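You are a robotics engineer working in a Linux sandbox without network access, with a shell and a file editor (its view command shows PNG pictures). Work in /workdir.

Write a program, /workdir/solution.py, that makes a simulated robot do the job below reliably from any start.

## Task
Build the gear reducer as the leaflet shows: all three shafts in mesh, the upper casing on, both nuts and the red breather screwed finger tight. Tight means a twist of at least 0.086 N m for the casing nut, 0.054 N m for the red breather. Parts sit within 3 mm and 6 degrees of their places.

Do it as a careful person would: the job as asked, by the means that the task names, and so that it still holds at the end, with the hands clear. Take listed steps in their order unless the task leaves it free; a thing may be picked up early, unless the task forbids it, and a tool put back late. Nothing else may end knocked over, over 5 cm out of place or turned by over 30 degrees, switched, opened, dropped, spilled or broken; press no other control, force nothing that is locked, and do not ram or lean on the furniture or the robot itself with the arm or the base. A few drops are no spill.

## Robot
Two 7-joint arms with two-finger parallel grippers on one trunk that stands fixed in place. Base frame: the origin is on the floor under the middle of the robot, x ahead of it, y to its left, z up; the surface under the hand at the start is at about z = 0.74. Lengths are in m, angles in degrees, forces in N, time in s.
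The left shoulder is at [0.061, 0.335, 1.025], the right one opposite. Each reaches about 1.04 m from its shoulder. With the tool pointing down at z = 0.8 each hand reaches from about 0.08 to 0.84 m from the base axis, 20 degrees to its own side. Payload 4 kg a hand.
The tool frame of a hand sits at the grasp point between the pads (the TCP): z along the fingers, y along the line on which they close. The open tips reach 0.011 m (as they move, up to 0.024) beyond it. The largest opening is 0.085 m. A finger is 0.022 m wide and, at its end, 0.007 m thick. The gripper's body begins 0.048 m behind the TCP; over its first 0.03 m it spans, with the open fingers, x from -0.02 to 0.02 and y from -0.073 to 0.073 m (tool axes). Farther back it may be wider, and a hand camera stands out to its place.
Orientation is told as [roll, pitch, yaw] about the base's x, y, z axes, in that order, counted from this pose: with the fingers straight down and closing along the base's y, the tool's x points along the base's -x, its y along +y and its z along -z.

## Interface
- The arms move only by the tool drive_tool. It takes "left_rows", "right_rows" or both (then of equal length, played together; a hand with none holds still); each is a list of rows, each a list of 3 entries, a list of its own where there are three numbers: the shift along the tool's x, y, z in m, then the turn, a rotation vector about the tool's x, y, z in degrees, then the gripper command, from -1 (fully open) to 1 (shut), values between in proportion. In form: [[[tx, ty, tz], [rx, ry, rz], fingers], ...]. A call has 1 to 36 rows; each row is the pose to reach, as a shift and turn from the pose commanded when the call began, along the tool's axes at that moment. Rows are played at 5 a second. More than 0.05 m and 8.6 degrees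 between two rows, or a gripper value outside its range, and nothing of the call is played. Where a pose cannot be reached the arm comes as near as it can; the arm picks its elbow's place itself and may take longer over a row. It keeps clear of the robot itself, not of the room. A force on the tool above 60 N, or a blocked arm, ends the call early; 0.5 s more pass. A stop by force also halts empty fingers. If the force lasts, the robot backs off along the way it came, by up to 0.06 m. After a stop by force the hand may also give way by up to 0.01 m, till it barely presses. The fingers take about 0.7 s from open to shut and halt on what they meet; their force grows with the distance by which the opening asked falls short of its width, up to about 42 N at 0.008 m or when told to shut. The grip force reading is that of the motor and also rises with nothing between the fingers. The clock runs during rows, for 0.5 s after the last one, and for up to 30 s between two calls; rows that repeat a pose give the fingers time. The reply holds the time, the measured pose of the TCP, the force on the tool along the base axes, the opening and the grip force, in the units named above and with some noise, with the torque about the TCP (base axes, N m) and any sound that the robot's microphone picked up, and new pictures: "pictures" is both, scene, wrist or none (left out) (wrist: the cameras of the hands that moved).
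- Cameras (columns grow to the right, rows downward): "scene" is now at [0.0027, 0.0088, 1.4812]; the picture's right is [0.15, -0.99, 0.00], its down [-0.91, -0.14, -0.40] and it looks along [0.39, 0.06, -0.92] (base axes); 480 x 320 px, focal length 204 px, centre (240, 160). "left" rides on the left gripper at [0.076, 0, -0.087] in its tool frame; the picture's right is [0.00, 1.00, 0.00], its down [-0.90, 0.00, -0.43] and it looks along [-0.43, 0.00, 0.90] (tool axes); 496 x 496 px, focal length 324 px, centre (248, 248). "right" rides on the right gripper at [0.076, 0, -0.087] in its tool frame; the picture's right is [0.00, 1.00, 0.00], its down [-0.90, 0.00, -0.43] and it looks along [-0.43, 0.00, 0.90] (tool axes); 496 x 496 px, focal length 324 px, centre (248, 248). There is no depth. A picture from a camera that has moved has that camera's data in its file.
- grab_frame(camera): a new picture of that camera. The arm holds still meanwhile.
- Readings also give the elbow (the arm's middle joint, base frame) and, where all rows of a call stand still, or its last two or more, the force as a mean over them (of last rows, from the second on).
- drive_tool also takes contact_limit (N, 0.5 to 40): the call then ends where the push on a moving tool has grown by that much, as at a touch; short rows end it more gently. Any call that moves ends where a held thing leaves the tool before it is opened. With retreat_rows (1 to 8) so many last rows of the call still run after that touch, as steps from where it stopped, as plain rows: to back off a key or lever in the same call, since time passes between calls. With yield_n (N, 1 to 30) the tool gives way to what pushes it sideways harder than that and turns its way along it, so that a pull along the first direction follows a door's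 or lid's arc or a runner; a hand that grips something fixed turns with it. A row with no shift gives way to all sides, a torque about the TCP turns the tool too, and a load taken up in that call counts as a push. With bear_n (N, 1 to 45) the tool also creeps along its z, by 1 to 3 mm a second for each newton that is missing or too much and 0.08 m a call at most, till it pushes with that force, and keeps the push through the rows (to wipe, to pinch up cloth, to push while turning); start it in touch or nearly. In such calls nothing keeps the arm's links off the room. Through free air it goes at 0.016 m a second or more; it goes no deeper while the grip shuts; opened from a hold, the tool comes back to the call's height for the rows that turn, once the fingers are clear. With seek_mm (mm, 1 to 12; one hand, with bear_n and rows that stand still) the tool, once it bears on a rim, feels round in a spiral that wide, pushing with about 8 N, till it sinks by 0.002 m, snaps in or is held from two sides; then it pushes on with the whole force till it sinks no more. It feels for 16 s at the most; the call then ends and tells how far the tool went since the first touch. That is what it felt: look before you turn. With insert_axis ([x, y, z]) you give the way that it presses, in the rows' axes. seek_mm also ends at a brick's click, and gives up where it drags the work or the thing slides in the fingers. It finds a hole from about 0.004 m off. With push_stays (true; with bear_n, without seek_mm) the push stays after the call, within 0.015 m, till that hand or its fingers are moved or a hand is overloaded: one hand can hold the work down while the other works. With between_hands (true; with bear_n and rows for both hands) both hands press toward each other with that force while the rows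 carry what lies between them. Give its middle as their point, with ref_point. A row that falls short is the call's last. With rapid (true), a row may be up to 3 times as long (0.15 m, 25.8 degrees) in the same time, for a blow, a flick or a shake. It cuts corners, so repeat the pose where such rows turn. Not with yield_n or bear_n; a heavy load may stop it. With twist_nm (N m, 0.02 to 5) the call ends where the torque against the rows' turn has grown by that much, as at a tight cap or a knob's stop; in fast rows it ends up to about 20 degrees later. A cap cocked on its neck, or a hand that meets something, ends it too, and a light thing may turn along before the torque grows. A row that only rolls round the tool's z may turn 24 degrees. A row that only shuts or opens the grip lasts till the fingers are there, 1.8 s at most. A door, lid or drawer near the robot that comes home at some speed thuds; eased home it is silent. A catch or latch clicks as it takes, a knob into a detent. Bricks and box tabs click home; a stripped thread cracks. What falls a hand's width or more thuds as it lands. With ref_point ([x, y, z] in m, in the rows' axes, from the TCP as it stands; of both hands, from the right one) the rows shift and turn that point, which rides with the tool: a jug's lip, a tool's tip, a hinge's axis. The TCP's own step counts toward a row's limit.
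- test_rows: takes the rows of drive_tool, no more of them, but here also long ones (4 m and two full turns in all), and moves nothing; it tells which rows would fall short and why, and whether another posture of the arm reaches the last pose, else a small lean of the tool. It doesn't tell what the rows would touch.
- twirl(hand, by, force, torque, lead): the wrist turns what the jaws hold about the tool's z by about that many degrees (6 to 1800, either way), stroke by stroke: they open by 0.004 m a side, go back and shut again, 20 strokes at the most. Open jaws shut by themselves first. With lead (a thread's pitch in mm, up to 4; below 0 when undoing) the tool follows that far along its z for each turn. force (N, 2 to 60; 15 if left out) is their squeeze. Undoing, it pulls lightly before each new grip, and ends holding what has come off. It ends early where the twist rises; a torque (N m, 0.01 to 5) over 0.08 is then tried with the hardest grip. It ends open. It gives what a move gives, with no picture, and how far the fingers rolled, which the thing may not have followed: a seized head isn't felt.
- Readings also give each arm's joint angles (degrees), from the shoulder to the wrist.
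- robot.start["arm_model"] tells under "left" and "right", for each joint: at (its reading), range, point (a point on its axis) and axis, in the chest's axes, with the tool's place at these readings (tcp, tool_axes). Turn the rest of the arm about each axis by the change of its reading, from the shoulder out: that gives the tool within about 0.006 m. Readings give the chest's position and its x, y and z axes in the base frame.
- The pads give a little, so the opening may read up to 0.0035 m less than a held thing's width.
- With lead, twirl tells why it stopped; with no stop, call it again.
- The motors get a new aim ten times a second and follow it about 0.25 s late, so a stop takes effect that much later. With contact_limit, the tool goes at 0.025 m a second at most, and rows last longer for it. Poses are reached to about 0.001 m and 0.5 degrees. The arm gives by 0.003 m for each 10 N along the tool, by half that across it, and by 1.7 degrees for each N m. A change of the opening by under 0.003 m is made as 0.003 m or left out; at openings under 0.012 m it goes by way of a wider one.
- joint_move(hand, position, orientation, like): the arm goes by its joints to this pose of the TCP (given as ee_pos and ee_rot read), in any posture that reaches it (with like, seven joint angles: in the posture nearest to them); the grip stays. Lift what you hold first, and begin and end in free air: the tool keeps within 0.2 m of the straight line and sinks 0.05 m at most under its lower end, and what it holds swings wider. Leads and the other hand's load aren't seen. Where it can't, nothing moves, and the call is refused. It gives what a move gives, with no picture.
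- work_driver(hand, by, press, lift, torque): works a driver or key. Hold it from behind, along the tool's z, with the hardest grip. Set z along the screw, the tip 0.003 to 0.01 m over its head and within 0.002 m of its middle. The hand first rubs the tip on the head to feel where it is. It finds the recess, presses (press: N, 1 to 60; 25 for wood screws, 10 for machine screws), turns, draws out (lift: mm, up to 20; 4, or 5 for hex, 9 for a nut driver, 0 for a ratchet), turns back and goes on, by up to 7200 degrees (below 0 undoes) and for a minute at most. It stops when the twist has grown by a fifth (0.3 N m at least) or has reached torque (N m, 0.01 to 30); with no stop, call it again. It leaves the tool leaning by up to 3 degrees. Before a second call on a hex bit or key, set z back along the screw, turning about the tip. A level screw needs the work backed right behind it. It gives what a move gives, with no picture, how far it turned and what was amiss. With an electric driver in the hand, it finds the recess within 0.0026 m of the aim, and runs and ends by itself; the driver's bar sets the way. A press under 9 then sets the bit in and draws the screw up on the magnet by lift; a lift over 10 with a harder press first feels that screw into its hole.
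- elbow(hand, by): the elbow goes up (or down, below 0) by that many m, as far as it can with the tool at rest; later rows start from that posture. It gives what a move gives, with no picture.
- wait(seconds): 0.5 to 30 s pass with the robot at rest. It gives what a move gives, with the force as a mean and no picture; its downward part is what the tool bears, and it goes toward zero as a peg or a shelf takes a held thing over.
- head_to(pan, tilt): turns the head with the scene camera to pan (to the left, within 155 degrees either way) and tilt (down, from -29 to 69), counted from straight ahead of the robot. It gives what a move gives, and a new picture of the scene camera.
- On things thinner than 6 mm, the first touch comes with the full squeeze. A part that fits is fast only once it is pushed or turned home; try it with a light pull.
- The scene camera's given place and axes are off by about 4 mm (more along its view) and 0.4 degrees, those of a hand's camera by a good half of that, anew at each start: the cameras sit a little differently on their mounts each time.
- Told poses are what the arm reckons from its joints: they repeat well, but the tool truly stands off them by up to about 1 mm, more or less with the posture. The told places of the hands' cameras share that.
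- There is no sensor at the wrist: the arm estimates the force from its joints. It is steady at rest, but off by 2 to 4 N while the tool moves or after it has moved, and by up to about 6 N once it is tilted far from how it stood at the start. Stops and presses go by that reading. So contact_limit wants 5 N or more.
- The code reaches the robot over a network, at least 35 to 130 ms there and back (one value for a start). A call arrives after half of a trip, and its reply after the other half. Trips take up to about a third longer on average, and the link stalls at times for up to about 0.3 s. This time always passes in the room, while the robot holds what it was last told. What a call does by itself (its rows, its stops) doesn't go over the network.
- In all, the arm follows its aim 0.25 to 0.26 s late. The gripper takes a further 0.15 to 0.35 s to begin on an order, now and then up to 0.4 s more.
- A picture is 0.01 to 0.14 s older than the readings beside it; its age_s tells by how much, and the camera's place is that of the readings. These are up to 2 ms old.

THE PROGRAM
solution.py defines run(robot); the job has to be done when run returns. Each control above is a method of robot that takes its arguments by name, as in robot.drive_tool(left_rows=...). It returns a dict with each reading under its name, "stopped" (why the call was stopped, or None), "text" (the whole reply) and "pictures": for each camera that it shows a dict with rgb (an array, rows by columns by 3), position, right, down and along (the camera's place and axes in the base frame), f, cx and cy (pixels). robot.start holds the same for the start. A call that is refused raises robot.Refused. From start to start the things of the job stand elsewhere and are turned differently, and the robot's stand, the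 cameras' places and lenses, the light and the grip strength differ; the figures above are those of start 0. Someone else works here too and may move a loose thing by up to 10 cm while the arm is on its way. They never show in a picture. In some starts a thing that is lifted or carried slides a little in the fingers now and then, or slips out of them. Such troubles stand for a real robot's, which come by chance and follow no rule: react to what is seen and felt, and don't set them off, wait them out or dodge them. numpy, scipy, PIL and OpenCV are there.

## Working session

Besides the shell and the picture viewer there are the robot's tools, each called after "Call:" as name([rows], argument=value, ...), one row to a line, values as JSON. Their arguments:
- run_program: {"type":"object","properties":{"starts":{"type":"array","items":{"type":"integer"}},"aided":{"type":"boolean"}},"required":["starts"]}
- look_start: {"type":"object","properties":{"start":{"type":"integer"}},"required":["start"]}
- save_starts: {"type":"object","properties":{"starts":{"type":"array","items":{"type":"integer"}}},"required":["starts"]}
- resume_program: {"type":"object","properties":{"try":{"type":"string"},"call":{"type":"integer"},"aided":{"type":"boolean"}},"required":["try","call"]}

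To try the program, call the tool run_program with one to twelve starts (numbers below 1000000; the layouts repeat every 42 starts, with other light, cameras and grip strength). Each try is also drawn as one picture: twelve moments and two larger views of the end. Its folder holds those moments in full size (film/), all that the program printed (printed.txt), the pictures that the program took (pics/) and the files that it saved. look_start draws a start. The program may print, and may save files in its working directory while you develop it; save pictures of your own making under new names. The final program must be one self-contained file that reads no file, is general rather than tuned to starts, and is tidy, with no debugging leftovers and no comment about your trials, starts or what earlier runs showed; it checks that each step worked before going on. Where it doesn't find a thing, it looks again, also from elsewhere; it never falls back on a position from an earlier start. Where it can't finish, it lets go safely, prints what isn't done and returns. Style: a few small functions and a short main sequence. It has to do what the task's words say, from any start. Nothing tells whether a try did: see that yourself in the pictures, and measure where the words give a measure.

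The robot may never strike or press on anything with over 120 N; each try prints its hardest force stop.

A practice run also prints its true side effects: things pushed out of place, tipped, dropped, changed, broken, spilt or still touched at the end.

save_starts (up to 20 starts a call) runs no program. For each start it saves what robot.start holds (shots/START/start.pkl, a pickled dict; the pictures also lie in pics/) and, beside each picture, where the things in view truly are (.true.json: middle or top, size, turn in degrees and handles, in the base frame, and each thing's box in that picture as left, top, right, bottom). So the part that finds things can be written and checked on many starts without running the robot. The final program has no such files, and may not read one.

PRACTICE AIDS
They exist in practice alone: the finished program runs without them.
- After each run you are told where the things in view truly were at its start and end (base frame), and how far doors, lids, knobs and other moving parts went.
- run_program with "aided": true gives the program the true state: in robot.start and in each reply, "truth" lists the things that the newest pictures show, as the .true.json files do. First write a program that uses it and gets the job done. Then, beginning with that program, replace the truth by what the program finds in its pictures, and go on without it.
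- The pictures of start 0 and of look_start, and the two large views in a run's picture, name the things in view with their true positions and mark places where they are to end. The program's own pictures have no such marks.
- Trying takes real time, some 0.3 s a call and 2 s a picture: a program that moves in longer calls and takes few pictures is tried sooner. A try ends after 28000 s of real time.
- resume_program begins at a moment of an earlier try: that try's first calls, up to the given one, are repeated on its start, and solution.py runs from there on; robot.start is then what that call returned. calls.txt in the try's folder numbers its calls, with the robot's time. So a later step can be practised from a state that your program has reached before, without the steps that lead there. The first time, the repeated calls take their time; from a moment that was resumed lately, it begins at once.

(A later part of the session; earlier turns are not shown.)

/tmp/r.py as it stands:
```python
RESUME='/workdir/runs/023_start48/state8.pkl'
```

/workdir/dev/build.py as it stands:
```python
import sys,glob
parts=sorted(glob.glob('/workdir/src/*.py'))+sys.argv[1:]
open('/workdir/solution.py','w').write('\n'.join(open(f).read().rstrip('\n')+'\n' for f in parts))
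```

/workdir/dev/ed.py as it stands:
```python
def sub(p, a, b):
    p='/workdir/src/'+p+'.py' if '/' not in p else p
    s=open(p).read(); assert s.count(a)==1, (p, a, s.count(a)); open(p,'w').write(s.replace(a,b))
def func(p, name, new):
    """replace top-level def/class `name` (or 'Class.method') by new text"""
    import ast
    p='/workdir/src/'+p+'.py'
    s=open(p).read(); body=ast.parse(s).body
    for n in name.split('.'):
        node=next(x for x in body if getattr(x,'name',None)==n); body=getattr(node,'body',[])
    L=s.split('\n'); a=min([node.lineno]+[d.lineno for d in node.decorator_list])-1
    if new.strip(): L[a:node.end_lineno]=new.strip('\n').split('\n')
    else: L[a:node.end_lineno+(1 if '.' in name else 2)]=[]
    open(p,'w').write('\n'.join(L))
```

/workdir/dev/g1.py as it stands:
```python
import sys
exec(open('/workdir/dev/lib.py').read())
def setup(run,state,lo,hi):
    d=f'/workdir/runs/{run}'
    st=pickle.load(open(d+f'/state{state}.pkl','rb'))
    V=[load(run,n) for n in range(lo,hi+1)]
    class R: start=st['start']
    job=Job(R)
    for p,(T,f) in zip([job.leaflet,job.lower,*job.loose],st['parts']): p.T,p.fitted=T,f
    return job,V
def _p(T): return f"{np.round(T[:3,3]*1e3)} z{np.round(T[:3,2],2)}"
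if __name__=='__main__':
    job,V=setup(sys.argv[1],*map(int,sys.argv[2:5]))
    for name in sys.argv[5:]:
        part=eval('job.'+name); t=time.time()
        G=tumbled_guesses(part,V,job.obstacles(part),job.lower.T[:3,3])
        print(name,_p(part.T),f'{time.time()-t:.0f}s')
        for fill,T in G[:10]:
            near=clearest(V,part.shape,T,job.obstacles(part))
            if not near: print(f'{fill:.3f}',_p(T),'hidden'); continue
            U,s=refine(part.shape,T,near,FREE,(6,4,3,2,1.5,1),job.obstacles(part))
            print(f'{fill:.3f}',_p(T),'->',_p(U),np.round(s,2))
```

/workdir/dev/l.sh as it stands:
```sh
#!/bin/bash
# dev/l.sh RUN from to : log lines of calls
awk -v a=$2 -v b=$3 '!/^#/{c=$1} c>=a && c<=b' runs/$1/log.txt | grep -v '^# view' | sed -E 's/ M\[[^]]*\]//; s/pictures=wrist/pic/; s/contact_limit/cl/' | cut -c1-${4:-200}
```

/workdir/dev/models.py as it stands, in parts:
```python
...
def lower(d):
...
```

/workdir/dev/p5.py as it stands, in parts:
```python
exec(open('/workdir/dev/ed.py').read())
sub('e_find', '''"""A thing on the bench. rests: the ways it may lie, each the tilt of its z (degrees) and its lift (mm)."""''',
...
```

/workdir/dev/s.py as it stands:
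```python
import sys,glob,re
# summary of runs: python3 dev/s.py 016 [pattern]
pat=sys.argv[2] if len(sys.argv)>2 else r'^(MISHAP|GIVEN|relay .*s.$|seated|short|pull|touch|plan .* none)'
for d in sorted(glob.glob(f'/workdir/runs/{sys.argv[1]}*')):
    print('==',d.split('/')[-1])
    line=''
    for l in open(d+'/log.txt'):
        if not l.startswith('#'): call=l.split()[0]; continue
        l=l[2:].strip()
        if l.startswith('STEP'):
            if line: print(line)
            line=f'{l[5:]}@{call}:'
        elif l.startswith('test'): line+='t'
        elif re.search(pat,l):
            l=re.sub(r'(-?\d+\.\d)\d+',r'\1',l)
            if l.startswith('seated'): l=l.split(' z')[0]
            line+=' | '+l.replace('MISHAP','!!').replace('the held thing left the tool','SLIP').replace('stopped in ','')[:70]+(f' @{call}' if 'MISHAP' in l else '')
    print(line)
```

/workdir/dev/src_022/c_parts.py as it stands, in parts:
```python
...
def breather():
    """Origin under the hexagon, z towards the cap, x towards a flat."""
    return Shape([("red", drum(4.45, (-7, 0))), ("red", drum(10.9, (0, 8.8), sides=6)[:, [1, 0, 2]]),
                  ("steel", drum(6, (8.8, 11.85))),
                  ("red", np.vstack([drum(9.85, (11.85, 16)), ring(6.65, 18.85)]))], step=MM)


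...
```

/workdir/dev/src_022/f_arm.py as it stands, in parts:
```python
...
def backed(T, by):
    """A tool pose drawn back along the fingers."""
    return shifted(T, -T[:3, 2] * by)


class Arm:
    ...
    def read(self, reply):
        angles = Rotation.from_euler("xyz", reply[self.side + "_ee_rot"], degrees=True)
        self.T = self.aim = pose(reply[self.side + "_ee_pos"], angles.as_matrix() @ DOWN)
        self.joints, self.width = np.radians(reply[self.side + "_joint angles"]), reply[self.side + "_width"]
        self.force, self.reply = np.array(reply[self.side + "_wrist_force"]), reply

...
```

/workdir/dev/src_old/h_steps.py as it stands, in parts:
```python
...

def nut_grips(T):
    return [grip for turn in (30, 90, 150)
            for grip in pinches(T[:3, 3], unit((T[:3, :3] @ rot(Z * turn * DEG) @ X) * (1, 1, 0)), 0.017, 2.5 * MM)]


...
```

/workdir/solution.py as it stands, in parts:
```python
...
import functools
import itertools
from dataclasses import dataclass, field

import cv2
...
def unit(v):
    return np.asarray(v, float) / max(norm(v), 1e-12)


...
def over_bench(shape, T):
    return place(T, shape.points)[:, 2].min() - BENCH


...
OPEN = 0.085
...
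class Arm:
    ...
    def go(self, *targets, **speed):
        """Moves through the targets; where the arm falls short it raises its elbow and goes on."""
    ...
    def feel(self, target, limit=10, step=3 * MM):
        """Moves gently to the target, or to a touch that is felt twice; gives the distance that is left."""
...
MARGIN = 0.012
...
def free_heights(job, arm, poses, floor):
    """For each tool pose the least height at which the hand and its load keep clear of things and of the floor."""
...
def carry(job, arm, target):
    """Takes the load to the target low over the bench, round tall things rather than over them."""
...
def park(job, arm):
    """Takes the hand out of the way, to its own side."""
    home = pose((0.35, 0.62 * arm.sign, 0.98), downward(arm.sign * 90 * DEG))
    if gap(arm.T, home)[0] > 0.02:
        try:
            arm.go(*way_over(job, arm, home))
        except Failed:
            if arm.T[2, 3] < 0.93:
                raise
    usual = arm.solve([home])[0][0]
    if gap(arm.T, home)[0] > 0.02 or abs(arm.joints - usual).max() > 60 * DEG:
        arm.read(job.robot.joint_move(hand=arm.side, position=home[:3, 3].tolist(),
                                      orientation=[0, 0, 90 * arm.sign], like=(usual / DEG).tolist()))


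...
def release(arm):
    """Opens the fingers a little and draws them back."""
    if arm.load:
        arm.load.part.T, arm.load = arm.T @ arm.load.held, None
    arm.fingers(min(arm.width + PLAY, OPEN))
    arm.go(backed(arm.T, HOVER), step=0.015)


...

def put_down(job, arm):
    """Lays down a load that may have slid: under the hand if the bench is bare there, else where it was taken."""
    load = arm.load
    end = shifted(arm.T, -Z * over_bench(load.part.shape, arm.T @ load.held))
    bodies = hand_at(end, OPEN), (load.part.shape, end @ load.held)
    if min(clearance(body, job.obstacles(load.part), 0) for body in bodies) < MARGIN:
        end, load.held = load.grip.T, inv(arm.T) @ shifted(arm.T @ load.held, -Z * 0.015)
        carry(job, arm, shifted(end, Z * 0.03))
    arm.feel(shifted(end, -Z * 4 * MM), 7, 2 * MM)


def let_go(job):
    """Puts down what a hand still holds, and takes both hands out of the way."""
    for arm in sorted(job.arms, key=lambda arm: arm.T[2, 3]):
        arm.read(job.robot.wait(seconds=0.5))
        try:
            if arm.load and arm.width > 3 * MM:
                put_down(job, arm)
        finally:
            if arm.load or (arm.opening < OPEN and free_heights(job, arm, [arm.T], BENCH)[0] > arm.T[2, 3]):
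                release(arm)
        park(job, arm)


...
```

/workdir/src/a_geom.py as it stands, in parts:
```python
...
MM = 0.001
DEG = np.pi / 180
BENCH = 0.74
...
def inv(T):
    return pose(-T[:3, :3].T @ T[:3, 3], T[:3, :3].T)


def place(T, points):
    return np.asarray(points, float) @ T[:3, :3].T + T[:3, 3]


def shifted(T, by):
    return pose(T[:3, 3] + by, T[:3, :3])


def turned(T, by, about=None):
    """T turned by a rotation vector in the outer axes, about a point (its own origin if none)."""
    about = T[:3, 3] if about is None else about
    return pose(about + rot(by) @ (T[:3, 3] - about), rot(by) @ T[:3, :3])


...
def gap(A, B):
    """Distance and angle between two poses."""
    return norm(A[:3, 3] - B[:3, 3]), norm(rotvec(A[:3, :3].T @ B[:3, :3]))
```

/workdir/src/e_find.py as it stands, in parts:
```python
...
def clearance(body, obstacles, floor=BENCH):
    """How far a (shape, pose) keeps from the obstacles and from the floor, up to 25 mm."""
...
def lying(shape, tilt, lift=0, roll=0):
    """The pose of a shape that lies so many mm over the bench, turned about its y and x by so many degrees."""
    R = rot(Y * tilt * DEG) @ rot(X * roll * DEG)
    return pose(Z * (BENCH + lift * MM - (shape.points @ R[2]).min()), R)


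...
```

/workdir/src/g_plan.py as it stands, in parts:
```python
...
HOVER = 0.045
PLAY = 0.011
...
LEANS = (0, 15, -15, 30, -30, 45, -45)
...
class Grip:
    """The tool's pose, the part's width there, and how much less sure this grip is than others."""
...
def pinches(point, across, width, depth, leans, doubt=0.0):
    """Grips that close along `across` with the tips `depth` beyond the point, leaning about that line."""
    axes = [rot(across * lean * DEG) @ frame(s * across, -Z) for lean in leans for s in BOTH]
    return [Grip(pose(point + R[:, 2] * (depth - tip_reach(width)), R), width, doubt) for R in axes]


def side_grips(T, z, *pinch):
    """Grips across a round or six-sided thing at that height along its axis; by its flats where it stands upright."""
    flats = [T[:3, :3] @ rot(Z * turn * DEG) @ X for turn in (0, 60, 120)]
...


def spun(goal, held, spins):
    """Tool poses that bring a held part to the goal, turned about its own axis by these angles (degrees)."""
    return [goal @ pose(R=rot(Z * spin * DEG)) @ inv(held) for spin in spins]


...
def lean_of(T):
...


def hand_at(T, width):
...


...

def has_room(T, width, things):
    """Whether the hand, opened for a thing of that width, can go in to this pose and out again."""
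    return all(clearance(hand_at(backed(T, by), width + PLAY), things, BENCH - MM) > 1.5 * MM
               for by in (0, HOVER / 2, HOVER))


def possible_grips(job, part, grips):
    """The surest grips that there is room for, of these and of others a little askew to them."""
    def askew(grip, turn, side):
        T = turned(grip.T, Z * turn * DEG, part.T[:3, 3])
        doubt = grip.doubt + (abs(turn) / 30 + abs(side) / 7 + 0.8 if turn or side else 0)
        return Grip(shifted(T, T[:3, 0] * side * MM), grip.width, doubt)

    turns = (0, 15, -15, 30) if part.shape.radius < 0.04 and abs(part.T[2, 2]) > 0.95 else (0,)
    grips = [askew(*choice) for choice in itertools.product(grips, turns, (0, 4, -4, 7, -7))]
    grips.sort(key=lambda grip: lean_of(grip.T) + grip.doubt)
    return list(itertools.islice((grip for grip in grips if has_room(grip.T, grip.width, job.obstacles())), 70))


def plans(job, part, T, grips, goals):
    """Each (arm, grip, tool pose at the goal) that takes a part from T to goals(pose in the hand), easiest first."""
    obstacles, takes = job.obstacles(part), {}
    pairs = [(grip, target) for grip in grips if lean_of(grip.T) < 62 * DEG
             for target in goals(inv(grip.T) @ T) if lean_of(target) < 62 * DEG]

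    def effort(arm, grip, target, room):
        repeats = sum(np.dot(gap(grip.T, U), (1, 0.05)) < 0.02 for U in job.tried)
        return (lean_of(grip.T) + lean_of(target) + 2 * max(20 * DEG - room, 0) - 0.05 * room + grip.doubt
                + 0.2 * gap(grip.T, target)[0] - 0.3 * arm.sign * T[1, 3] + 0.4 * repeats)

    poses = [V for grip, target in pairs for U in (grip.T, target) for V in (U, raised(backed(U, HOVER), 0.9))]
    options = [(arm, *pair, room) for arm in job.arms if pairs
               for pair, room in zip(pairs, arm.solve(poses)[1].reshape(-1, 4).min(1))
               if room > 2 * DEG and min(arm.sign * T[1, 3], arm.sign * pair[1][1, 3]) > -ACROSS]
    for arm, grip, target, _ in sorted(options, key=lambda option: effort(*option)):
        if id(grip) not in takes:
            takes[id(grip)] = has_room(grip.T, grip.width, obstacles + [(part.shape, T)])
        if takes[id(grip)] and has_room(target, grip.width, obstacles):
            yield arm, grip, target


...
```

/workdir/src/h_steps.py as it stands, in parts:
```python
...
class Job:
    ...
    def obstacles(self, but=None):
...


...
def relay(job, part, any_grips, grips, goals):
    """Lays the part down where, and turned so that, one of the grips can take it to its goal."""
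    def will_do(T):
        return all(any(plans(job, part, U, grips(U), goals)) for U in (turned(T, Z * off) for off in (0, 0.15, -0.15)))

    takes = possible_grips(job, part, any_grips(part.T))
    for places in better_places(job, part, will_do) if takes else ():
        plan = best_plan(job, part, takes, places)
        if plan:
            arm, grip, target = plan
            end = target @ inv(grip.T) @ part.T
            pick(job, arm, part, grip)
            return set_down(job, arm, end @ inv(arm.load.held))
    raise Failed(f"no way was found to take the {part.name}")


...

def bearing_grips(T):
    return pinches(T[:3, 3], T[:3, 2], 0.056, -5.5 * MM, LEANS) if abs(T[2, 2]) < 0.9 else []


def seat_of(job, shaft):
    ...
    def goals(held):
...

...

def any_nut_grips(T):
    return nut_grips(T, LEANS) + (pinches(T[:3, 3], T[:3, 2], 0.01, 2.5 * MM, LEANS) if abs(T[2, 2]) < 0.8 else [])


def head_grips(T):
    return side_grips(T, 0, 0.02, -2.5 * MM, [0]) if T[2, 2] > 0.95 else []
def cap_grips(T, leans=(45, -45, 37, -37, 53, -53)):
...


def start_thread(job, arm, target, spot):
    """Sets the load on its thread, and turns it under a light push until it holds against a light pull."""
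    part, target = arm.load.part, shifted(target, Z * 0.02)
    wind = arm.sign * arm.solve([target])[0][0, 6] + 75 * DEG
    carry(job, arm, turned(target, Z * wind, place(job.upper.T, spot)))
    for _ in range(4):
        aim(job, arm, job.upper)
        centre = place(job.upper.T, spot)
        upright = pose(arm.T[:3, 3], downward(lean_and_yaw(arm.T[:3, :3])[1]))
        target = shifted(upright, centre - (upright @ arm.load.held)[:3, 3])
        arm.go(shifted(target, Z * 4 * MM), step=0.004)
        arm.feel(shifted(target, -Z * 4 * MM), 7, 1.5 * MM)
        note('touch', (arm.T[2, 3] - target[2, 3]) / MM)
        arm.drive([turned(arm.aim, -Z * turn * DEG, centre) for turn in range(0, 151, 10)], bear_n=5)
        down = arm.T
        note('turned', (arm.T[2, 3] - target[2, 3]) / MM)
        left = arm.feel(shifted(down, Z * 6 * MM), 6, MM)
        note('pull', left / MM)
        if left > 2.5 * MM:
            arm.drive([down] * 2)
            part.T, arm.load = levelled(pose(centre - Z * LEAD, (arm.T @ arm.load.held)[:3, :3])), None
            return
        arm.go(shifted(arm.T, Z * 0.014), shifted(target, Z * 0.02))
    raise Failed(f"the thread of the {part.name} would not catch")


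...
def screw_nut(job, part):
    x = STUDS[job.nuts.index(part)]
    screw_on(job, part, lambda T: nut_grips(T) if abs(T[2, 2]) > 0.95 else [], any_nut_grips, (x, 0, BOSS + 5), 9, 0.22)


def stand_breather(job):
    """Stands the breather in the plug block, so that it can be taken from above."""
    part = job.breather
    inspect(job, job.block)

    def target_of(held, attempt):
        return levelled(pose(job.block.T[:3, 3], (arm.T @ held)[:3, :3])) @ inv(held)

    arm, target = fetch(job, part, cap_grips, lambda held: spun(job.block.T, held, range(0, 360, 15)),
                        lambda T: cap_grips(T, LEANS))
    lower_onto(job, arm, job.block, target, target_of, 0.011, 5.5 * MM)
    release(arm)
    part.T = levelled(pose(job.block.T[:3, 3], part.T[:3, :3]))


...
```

View /workdir/dev/m.png

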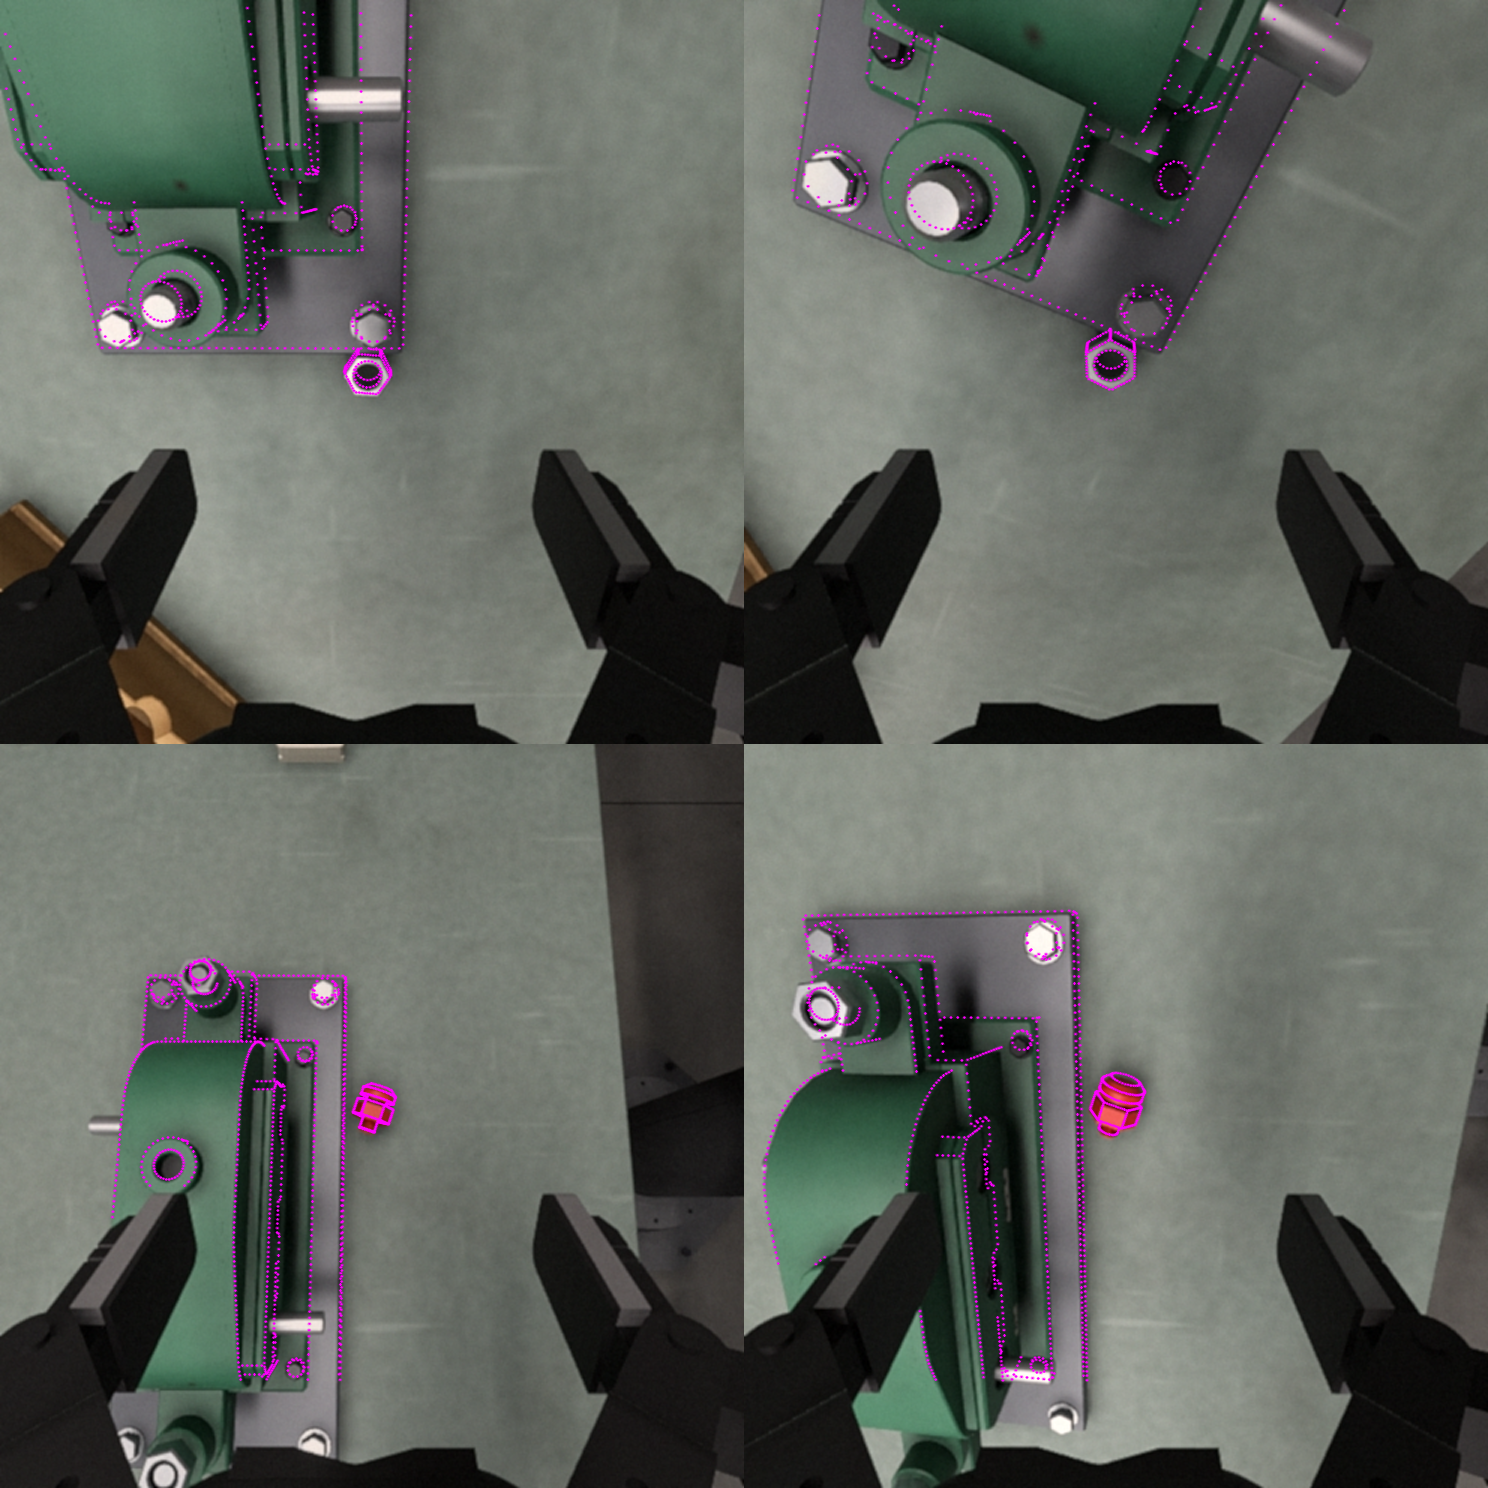

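```bash
cd /workdir && cat > /tmp/p.py <<'E'
exec(open('/workdir/dev/ed.py').read())
func('g_plan','has_room','''
def has_room(T, width, things, margin=1.5 * MM):
    """Whether the hand, opened for a thing of that width, can go in to this pose and out again."""
    return all(clearance(hand_at(backed(T, by), width + PLAY), things, BENCH + 0.5 * MM - margin) > margin
               for by in (0, HOVER / 2, HOVER))
''')
func('g_plan','possible_grips','''
def possible_grips(job, part, grips):
    """The surest grips that there is room for, of these and of others a little askew to them."""
    def askew(grip, turn, side):
        T = turned(grip.T, Z * turn * DEG, part.T[:3, 3])
        doubt = grip.doubt + (abs(turn) / 30 + abs(side) / 10 + 0.8 if turn or side else 0)
        return Grip(shifted(T, T[:3, 0] * side * MM), grip.width, doubt)

    turns = (0, 15, -15, 30, -30) if part.shape.radius < 0.04 else (0,)
    grips = [askew(*choice) for choice in itertools.product(grips, turns, (0, 4, -4, 7, -7))]
    grips.sort(key=lambda grip: lean_of(grip.T) + grip.doubt)
    things = job.obstacles(part)
    free = (grip for grip in grips if has_room(grip.T, grip.width, things + [(part.shape, part.T)]))
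    return [Grip(grip.T, grip.width, grip.doubt + 1.5 * (not has_room(grip.T, grip.width, things, 4 * MM)))
            for grip in itertools.islice(free, 70)]
''')
sub('h_steps','''def start_thread(''','''def any_breather_grips(T):
    return cap_grips(T, LEANS) + (pinches(place(T, Z * 6 * MM), T[:3, 2], 0.026, 3 * MM, LEANS, 0.5) if abs(T[2, 2]) < 0.8 else [])


def start_thread(''')
sub('h_steps',''',
                        lambda T: cap_grips(T, LEANS))''',', any_breather_grips)')
E
python3 /tmp/p.py; cat > dev/mc.py <<'E'
exec(open('/workdir/dev/g1.py').read().split("if __name__")[0])
from multiprocessing import Pool
def note(*a): pass
job,V=setup('023_start48',9,110,110)
L=job.lower.T
for p in (job.rest,job.block,job.leaflet,job.nuts[1],job.breather): p.T=None
def one(a):
    kind,seed=a; rng=np.random.default_rng(seed)
    p=job.nuts[1] if kind[0]=='n' else job.breather
    job.nuts[1].T=job.breather.T=None
    rest={'n0':(0,),'n1':(90,),'b0':(86,),'b1':(47,),'b2':(180,)}[kind[:2]]
    obs=job.obstacles(p)
    while True:
        T=turned(lying(p.shape,*rest),Z*rng.uniform(0,6.3))
        xy=place(L,(rng.uniform(-.16,.16),rng.uniform(-.085,.085),0))[:2]
        T=shifted(T,(*xy,0))
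        if kind[2]=='b':
            c=clearance((p.shape,T),obs,0)
            if 0<c<0.004: break
        else:
            l=place(inv(L),T[:3,3])
            if abs(l[0])>.132 or abs(l[1])>.058: continue
            for h in (0.0107,0.0157):
                U=shifted(T,Z*h)
                if clearance((p.shape,U),obs,0)>-0.0003 and (h<.012 or (abs(l[1])<.043 and -.095<l[0]<.09)): break
            else: continue
            if abs(l[1])<.028 and abs(l[0])<.08: continue
            T=U; break
    p.T=T
    G=possible_grips(job,p,(any_nut_grips if kind[0]=='n' else any_breather_grips)(T))
    roomy=any(has_room(g.T,g.width,obs,0.004) for g in G)
    return len(G)>0,roomy,np.round(place(inv(L),T[:3,3])*1e3),np.round(L[:3,:3].T@T[:3,2],1)
if __name__=='__main__':
    with Pool(4) as P:
        for kind in sys.argv[1:]:
            R=P.map(one,[(kind,s) for s in range(24)])
            print(kind,'any',sum(r[0] for r in R),'roomy',sum(r[1] for r in R),'of 24; none:',[(r[2].astype(int).tolist(),r[3].tolist()) for r in R if not r[0]][:8],flush=True)
E
nproc; OMP_NUM_THREADS=1 OPENBLAS_NUM_THREADS=1 timeout 570 python3 dev/mc.py n0b n1b b0b b1b b2b n0p b0p
```

```text
2
n0b any 23 roomy 21 of 24; none: [([47, 70, -50], [0.0, -0.0, 1.0])]
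n1b any 24 roomy 16 of 24; none: []
b0b any 24 roomy 24 of 24; none: []
b1b any 23 roomy 17 of 24; none: [([146, 37, -46], [-0.2, 0.7, 0.7])]
b2b any 24 roomy 24 of 24; none: []
n0p any 15 roomy 0 of 24; none: [([-95, -30, -34], [0.0, -0.0, 1.0]), ([30, -40, -34], [0.0, -0.0, 1.0]), ([109, -6, -39], [0.0, -0.0, 1.0]), ([101, -26, -39], [0.0, -0.0, 1.0]), ([-108, 10, -39], [0.0, -0.0, 1.0]), ([-60, 40, -34], [0.0, -0.0, 1.0]), ([45, -39, -34], [0.0, -0.0, 1.0]), ([69, 38, -34], [0.0, -0.0, 1.0])]
b0p any 24 roomy 19 of 24; none: []
```

```bash
cd /workdir && cat > /tmp/p.py <<'E'
exec(open('/workdir/dev/ed.py').read())
func('h_steps','nut_grips','''
def nut_grips(T):
    return side_grips(T, 0, 0.017, 2.5 * MM, [0]) if abs(T[2, 2]) > 0.95 else []
''')
func('h_steps','any_nut_grips','''
def any_nut_grips(T):
    return [grip for depth, doubt in ((2.5 * MM, 0), (-1.5 * MM, 0.8)) for grip in
            side_grips(T, 0, 0.017, depth, LEANS, doubt) + end_grips(T, 0, 0.01, depth, LEANS, doubt)]
''')
func('h_steps','any_breather_grips','''
def any_breather_grips(T):
    return cap_grips(T, LEANS) + end_grips(T, 6 * MM, 0.026, 3 * MM, LEANS, 0.5)
''')
func('h_steps','bearing_grips','''
def bearing_grips(T):
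    return end_grips(T, 0, 0.056, -5.5 * MM, LEANS)
''')
sub('g_plan','''def spun(''','''def end_grips(T, z, *pinch):
    """Grips along the axis of a thing that lies on its side, with their middle at that height along it."""
    return pinches(place(T, Z * z), T[:3, 2], *pinch) if abs(T[2, 2]) < 0.85 else []


def spun(''')
sub('h_steps','lambda T: nut_grips(T) if abs(T[2, 2]) > 0.95 else [], any_nut_grips','nut_grips, any_nut_grips')
sub('g_plan','''    obstacles, takes = job.obstacles(part), {}
    pairs = [(grip, target) for grip in grips if lean_of(grip.T) < 62 * DEG
             for target in goals(inv(grip.T) @ T) if lean_of(target) < 62 * DEG]

    def effort(arm, grip, target, room):
        repeats = sum(np.dot(gap(grip.T, U), (1, 0.05)) < 0.02 for U in job.tried)
        return (lean_of(grip.T) + lean_of(target) + 2 * max(20 * DEG - room, 0) - 0.05 * room + grip.doubt
                + 0.2 * gap(grip.T, target)[0] - 0.3 * arm.sign * T[1, 3] + 0.4 * repeats)
''','''    obstacles, takes = job.obstacles(part), {}
    repeats = {id(grip): sum(np.dot(gap(grip.T, U), (1, 0.03)) < 0.006 for U in job.tried) for grip in grips}
    pairs = [(grip, target) for grip in grips if lean_of(grip.T) < 62 * DEG and repeats[id(grip)] < 2
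             for target in goals(inv(grip.T) @ T) if lean_of(target) < 62 * DEG]

    def effort(arm, grip, target, room):
        return (lean_of(grip.T) + lean_of(target) + 2 * max(20 * DEG - room, 0) - 0.05 * room + grip.doubt
                + 0.2 * gap(grip.T, target)[0] - 0.3 * arm.sign * T[1, 3] + 0.5 * repeats[id(grip)])
''')
E
python3 /tmp/p.py;  OMP_NUM_THREADS=1 OPENBLAS_NUM_THREADS=1 timeout 570 python3 dev/mc.py n0b n0p n1p
```

```text
n0b any 24 roomy 24 of 24; none: []
n0p any 22 roomy 10 of 24; none: [([101, -26, -39], [0.0, -0.0, 1.0]), ([69, 38, -34], [0.0, -0.0, 1.0])]
n1p any 23 roomy 16 of 24; none: [([99, 3, -36], [0.9, 0.4, -0.0])]
```

```bash
cd /workdir && grep -n "ENDED 12" runs/024_start48/log.txt; awk '$1==711' runs/024_start48/log.txt | cut -c1-100; sed -n '1,2p;708,713p' runs/024_start48/calls.txt | cut -c1-100; echo "RESUME='/workdir/runs/024_start48/state12.pkl'" > /tmp/r.py && python3 dev/build.py dev/hooks.py /tmp/r.py
```

```text
436:# ENDED 12 call 711 cpu 22
711 1555.2 r D 26 p[500.1 -2.9 823.3] r[-0.2 -0.1 -67.4] F[-0.5 0.7 -1.9] M[-0.02 -0.22 0.0] w0.0 g3
1 4.8 s drive_tool
2 8.6 s drive_tool
708 1544.6 s drive_tool
709 1545.3 s drive_tool
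710 1551.4 s test_rows
711 1555.2 s drive_tool
712 1556.3 s wait
713 1558.0 s drive_tool
```

Call:
resume_program(try="024_start48", call=711, aided=true)

```text
start 48: the program ran to its end; ended at 1766 s after 152 calls; force stops 1, the hardest at 60 N; side effects: none; picture: runs/025_start48/film.png
truly, at the start (base frame, m): output shaft middle [0.667, 0.137, 0.762], turned 30.0 degrees; countershaft middle [0.425, 0.14, 0.772], turned 154.0 degrees; pinion shaft middle [0.608, 0.463, 0.782], turned -56.0 degrees; upper casing middle [0.747, -0.238, 0.764], turned -131.0 degrees; casing nut middle [0.431, -0.248, 0.745], turned 65.0 degrees; casing nut middle [0.705, -0.083, 0.745], turned -139.0 degrees; red breather middle [0.638, -0.082, 0.75], turned -160.0 degrees; plug block middle [0.545, -0.23, 0.746], turned -90.0 degrees; shaft rest middle [0.663, 0.406, 0.758], turned -56.0 degrees
truly, at the end (base frame, m): upper casing middle [0.58, 0.092, 0.818], turned -90.0 degrees; red breather middle [0.58, 0.078, 0.848], turned 112.0 degrees; shaft rest middle [0.663, 0.406, 0.758], turned -56.0 degrees
the right arm: it fell short
the right arm: it fell short
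the right arm: it fell short
The gear reducer is built.
```

```bash
cd /workdir && python3 dev/s.py 025; dev/l.sh 025_start48 712 730 260 | head -30;  grep -n -B6 -A3 "MISHAP" runs/025_start48/log.txt | cut -c1-260 | sed -E 's/ M\[[^]]*\]//' | head -60
```

```text
== 025_start48
13 red breather@712: | !! the right arm: it fell short @717
14 red breather@717: | !! the right arm: it fell short @722
15 red breather@722: | !! the right arm: it fell short @727
16 red breather@727: | short 0.6 | touch -0.5 | pull 6.0 | seated [0.2, 0.0, 1.5]
712 1395.2 l wait seconds=0.5 p[699.5 393.6 933.1] r[6.3 10.2 19.3] F[0.7 -3.2 -1.5] w84.8 g0.0 q[-4.0 73.0 -11.0 1.0 15.0 117.0 167.0]   
712 1395.2 r wait seconds=0.5 p[685.4 14.5 891.5] r[0.5 -0.7 -93.1] F[-1.5 0.4 -1.2] w0.0 g36.4 q[30.0 75.0 20.0 2.0 -19.0 103.0 58.0]   
# STEP 13 red breather
713 1396.3 r wait seconds=0.5 p[685.4 14.5 891.5] r[0.5 -0.7 -93.1] F[-1.4 0.4 -1.2] w0.0 g36.2 q[30.0 75.0 20.0 2.0 -19.0 103.0 58.0]   
714 1397.9 r D 3 p[685.4 14.5 891.5] r[0.5 -0.7 -93.1] F[-1.2 0.3 -1.2] w10.8 g0.0 q[30.0 75.0 20.0 2.0 -19.0 103.0 58.0]   
715 1398.9 r D 5 p[684.1 14.2 902.3] r[0.7 -0.6 -93.1] F[-1.2 1.1 -2.1] w10.8 g0.0 q[29.0 74.0 20.0 1.0 -19.0 104.0 58.0]   right hand out of reach approached as far as the arm can: row 2 (row 2: joint 4 at its end (1 is at the shoulder); short by 0.012 m and 
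716 1400.1 r D 5 p[684.5 13.0 903.3] r[0.8 -0.6 -93.1] F[-1.5 0.9 -2.6] w10.8 g0.0 q[30.0 74.0 21.0 2.0 -20.0 104.0 58.0]   right hand out of reach approached as far as the arm can: row 2 (row 2: joint 4 at its end (1 is at the shoulder); short by 0.01 m and 0
717 1401.3 r D 6 p[683.3 15.0 902.9] r[0.7 -0.6 -93.0] F[-1.7 0.7 -1.9] w10.8 g0.1 q[30.0 74.0 21.0 2.0 -20.0 104.0 58.0]   right hand out of reach approached as far as the arm can: row 3 (row 3: joint 4 at its end (1 is at the shoulder); short by 0.012 m and 
# MISHAP the right arm: it fell short
# ENDED 13 call 717 cpu 0
# STEP 14 red breather
718 1402.4 r wait seconds=0.5 p[683.3 14.9 902.8] r[0.7 -0.6 -93.0] F[-1.5 0.4 -1.8] w10.8 g0.1 q[30.0 74.0 21.0 2.0 -20.0 104.0 58.0]   
719 1404.0 r D 3 p[683.3 15.0 902.7] r[0.7 -0.6 -93.0] F[-1.7 0.4 -2.0] w22.0 g0.2 q[30.0 74.0 21.0 2.0 -20.0 104.0 58.0]   
720 1405.5 r D 4 p[682.1 13.6 917.2] r[0.9 -0.2 -93.0] F[-0.5 0.4 -1.6] w22.0 g0.0 q[30.0 73.0 24.0 2.0 -24.0 105.0 58.0]   right hand out of reach approached as far as the arm can: row 2 (row 2: joint 4 at its end (1 is at the shoulder); short by 0.016 m and 
721 1406.7 r D 4 p[680.7 14.9 917.6] r[0.8 -0.2 -93.0] F[-0.3 0.7 -1.2] w22.0 g0.0 q[30.0 73.0 24.0 2.0 -24.0 105.0 58.0]   right hand out of reach approached as far as the arm can: row 2 (row 2: joint 4 at its end (1 is at the shoulder); short by 0.016 m and 
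722 1408.0 r D 5 p[681.6 13.7 917.3] r[1.2 -0.6 -93.0] F[0.0 0.6 -1.2] w22.0 g0.0 q[30.0 73.0 27.0 2.0 -26.0 105.0 58.0]   right hand out of reach approached as far as the arm can: row 3 (row 3: joint 4 at its end (1 is at the shoulder); short by 0.016 m and 0
# MISHAP the right arm: it fell short
# ENDED 14 call 722 cpu 0
# STEP 15 red breather
723 1409.0 r wait seconds=0.5 p[681.5 13.7 917.1] r[1.1 -0.6 -93.0] F[0.1 0.7 -1.5] w22.0 g0.0 q[30.0 73.0 27.0 2.0 -25.0 105.0 58.0]   
724 1410.7 r D 3 p[681.5 13.7 917.1] r[1.1 -0.6 -93.0] F[0.1 0.5 -1.5] w32.8 g0.0 q[30.0 73.0 27.0 2.0 -25.0 105.0 58.0]   
725 1412.2 r D 4 p[680.4 13.0 931.7] r[1.6 -0.4 -93.0] F[-0.3 1.3 -1.7] w32.8 g0.1 q[30.0 72.0 30.0 2.0 -28.0 105.0 58.0]   right hand out of reach approached as far as the arm can: row 2 (row 2: joint 4 at its end (1 is at the shoulder); short by 0.016 m and 
726 1413.4 r D 4 p[679.4 12.8 931.7] r[1.4 -0.4 -93.0] F[0.1 1.6 -1.1] w32.8 g0.0 q[30.0 72.0 30.0 2.0 -28.0 106.0 58.0]   right hand out of reach approached as far as the arm can: row 2 (row 2: joint 4 at its end (1 is at the shoulder); short by 0.016 m and 0
727 1414.7 r D 5 p[679.4 12.7 930.7] r[1.4 -0.5 -93.0] F[0.1 1.3 -1.3] w32.8 g0.0 q[30.0 72.0 30.0 2.0 -28.0 106.0 58.0]   right hand out of reach approached as far as the arm can: row 3 (row 3: joint 4 at its end (1 is at the shoulder); short by 0.016 m and 0
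# MISHAP the right arm: it fell short
# ENDED 15 call 727 cpu 0
# STEP 16 red breather
728 1415.8 r wait seconds=0.5 p[679.5 12.8 930.8] r[1.4 -0.4 -93.0] F[0.1 1.5 -1.1] w32.8 g0.0 q[30.0 72.0 30.0 2.0 -28.0 106.0 58.0]   
729 1422.0 r D 24 p[349.3 -620.0 980.9] r[0.2 0.0 -90.1] F[0.3 1.7 -1.4] w32.8 g0.1 q[-14.0 20.0 42.0 99.0 -15.0 66.0 151.0]   
730 1423.1 l wait seconds=0.5 p[699.6 393.6 933.1] r[6.3 10.2 19.3] F[-1.1 -3.0 -1.3] w84.8 g0.0 q[-4.0 73.0 -11.0 1.0 15.0 117.0 167.0]   
5-# STEP 13 red breather
6-713 1396.3 r wait seconds=0.5 p[685.4 14.5 891.5] r[0.5 -0.7 -93.1] F[-1.4 0.4 -1.2] w0.0 g36.2 q[30.0 75.0 20.0 2.0 -19.0 103.0 58.0]   
7-714 1397.9 r D 3 p[685.4 14.5 891.5] r[0.5 -0.7 -93.1] F[-1.2 0.3 -1.2] w10.8 g0.0 q[30.0 75.0 20.0 2.0 -19.0 103.0 58.0]   
8-715 1398.9 r D 5 p[684.1 14.2 902.3] r[0.7 -0.6 -93.1] F[-1.2 1.1 -2.1] w10.8 g0.0 q[29.0 74.0 20.0 1.0 -19.0 104.0 58.0]   right hand out of reach approached as far as the arm can: row 2 (row 2: joint 4 at its end (1 is at the shoulder);
9-716 1400.1 r D 5 p[684.5 13.0 903.3] r[0.8 -0.6 -93.1] F[-1.5 0.9 -2.6] w10.8 g0.0 q[30.0 74.0 21.0 2.0 -20.0 104.0 58.0]   right hand out of reach approached as far as the arm can: row 2 (row 2: joint 4 at its end (1 is at the shoulder);
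10-717 1401.3 r D 6 p[683.3 15.0 902.9] r[0.7 -0.6 -93.0] F[-1.7 0.7 -1.9] w10.8 g0.1 q[30.0 74.0 21.0 2.0 -20.0 104.0 58.0]   right hand out of reach approached as far as the arm can: row 3 (row 3: joint 4 at its end (1 is at the shoulder
11:# MISHAP the right arm: it fell short
12-# ENDED 13 call 717 cpu 0
13-# STEP 14 red breather
14-718 1402.4 r wait seconds=0.5 p[683.3 14.9 902.8] r[0.7 -0.6 -93.0] F[-1.5 0.4 -1.8] w10.8 g0.1 q[30.0 74.0 21.0 2.0 -20.0 104.0 58.0]   
15-719 1404.0 r D 3 p[683.3 15.0 902.7] r[0.7 -0.6 -93.0] F[-1.7 0.4 -2.0] w22.0 g0.2 q[30.0 74.0 21.0 2.0 -20.0 104.0 58.0]   
16-720 1405.5 r D 4 p[682.1 13.6 917.2] r[0.9 -0.2 -93.0] F[-0.5 0.4 -1.6] w22.0 g0.0 q[30.0 73.0 24.0 2.0 -24.0 105.0 58.0]   right hand out of reach approached as far as the arm can: row 2 (row 2: joint 4 at its end (1 is at the shoulder);
17-721 1406.7 r D 4 p[680.7 14.9 917.6] r[0.8 -0.2 -93.0] F[-0.3 0.7 -1.2] w22.0 g0.0 q[30.0 73.0 24.0 2.0 -24.0 105.0 58.0]   right hand out of reach approached as far as the arm can: row 2 (row 2: joint 4 at its end (1 is at the shoulder)
18-722 1408.0 r D 5 p[681.6 13.7 917.3] r[1.2 -0.6 -93.0] F[0.0 0.6 -1.2] w22.0 g0.0 q[30.0 73.0 27.0 2.0 -26.0 105.0 58.0]   right hand out of reach approached as far as the arm can: row 3 (row 3: joint 4 at its end (1 is at the shoulder)
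19:# MISHAP the right arm: it fell short
20-# ENDED 14 call 722 cpu 0
21-# STEP 15 red breather
22-723 1409.0 r wait seconds=0.5 p[681.5 13.7 917.1] r[1.1 -0.6 -93.0] F[0.1 0.7 -1.5] w22.0 g0.0 q[30.0 73.0 27.0 2.0 -25.0 105.0 58.0]   
23-724 1410.7 r D 3 p[681.5 13.7 917.1] r[1.1 -0.6 -93.0] F[0.1 0.5 -1.5] w32.8 g0.0 q[30.0 73.0 27.0 2.0 -25.0 105.0 58.0]   
24-725 1412.2 r D 4 p[680.4 13.0 931.7] r[1.6 -0.4 -93.0] F[-0.3 1.3 -1.7] w32.8 g0.1 q[30.0 72.0 30.0 2.0 -28.0 105.0 58.0]   right hand out of reach approached as far as the arm can: row 2 (row 2: joint 4 at its end (1 is at the shoulder
25-726 1413.4 r D 4 p[679.4 12.8 931.7] r[1.4 -0.4 -93.0] F[0.1 1.6 -1.1] w32.8 g0.0 q[30.0 72.0 30.0 2.0 -28.0 106.0 58.0]   right hand out of reach approached as far as the arm can: row 2 (row 2: joint 4 at its end (1 is at the shoulder)
26-727 1414.7 r D 5 p[679.4 12.7 930.7] r[1.4 -0.5 -93.0] F[0.1 1.3 -1.3] w32.8 g0.0 q[30.0 72.0 30.0 2.0 -28.0 106.0 58.0]   right hand out of reach approached as far as the arm can: row 3 (row 3: joint 4 at its end (1 is at the shoulder)
27:# MISHAP the right arm: it fell short
28-# ENDED 15 call 727 cpu 0
29-# STEP 16 red breather
30-728 1415.8 r wait seconds=0.5 p[679.5 12.8 930.8] r[1.4 -0.4 -93.0] F[0.1 1.5 -1.1] w32.8 g0.0 q[30.0 72.0 30.0 2.0 -28.0 106.0 58.0]   
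```

```bash
cd /workdir && grep -c "STOP.*60" runs/025_start48/log.txt; cat > /tmp/p.py <<'E'
exec(open('/workdir/dev/ed.py').read())
sub('a_geom','import itertools\n','import itertools\nfrom contextlib import suppress\n')
func('h_steps','put_down','''
def put_down(job, arm):
    """Lays down a load that may have slid: under the hand if the bench is bare there, else where it was taken."""
    load, held = arm.load, arm.load.held

    def lowered():
        return shifted(arm.T, -Z * (over_bench(load.part.shape, arm.T @ held) + 4 * MM))

    bodies = hand_at(lowered(), OPEN), (load.part.shape, lowered() @ held)
    if min(clearance(body, job.obstacles(load.part), 0) for body in bodies) < MARGIN:
        load.held = inv(arm.T) @ shifted(arm.T @ held, -Z * 0.015)
        with suppress(Failed):
            carry(job, arm, shifted(load.grip.T, Z * 0.03))
        load.held = held
    if arm.width > 3 * MM:
        arm.feel(lowered(), 7, 2 * MM)
''')
func('h_steps','let_go','''
def let_go(job):
    """Puts down what a hand still holds, and takes both hands out of the way."""
    for arm in sorted(job.arms, key=lambda arm: arm.T[2, 3]):
        arm.read(job.robot.wait(seconds=0.5))
        if arm.load and arm.width > 3 * MM:
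            put_down(job, arm)
        if arm.load or (arm.opening < OPEN and free_heights(job, arm, [arm.T], BENCH)[0] > arm.T[2, 3]):
            with suppress(Failed):
                release(arm)
        park(job, arm)
''')
sub('g_plan','''        except Failed:
            if arm.T[2, 3] < 0.93:
                raise
''','''        except Failed:
            if arm.joints[3] < 15 * DEG:
                arm.go(shifted(arm.T, unit(arm.pivots[0] - arm.T[:3, 3]) * 0.1 + Z * 0.05))
            if arm.T[2, 3] < 0.93:
                raise
''')
E
python3 /tmp/p.py && python3 dev/build.py dev/hooks.py && python3 -c "
import ast;ast.parse(open('solution.py').read())"
```

```text
0
```

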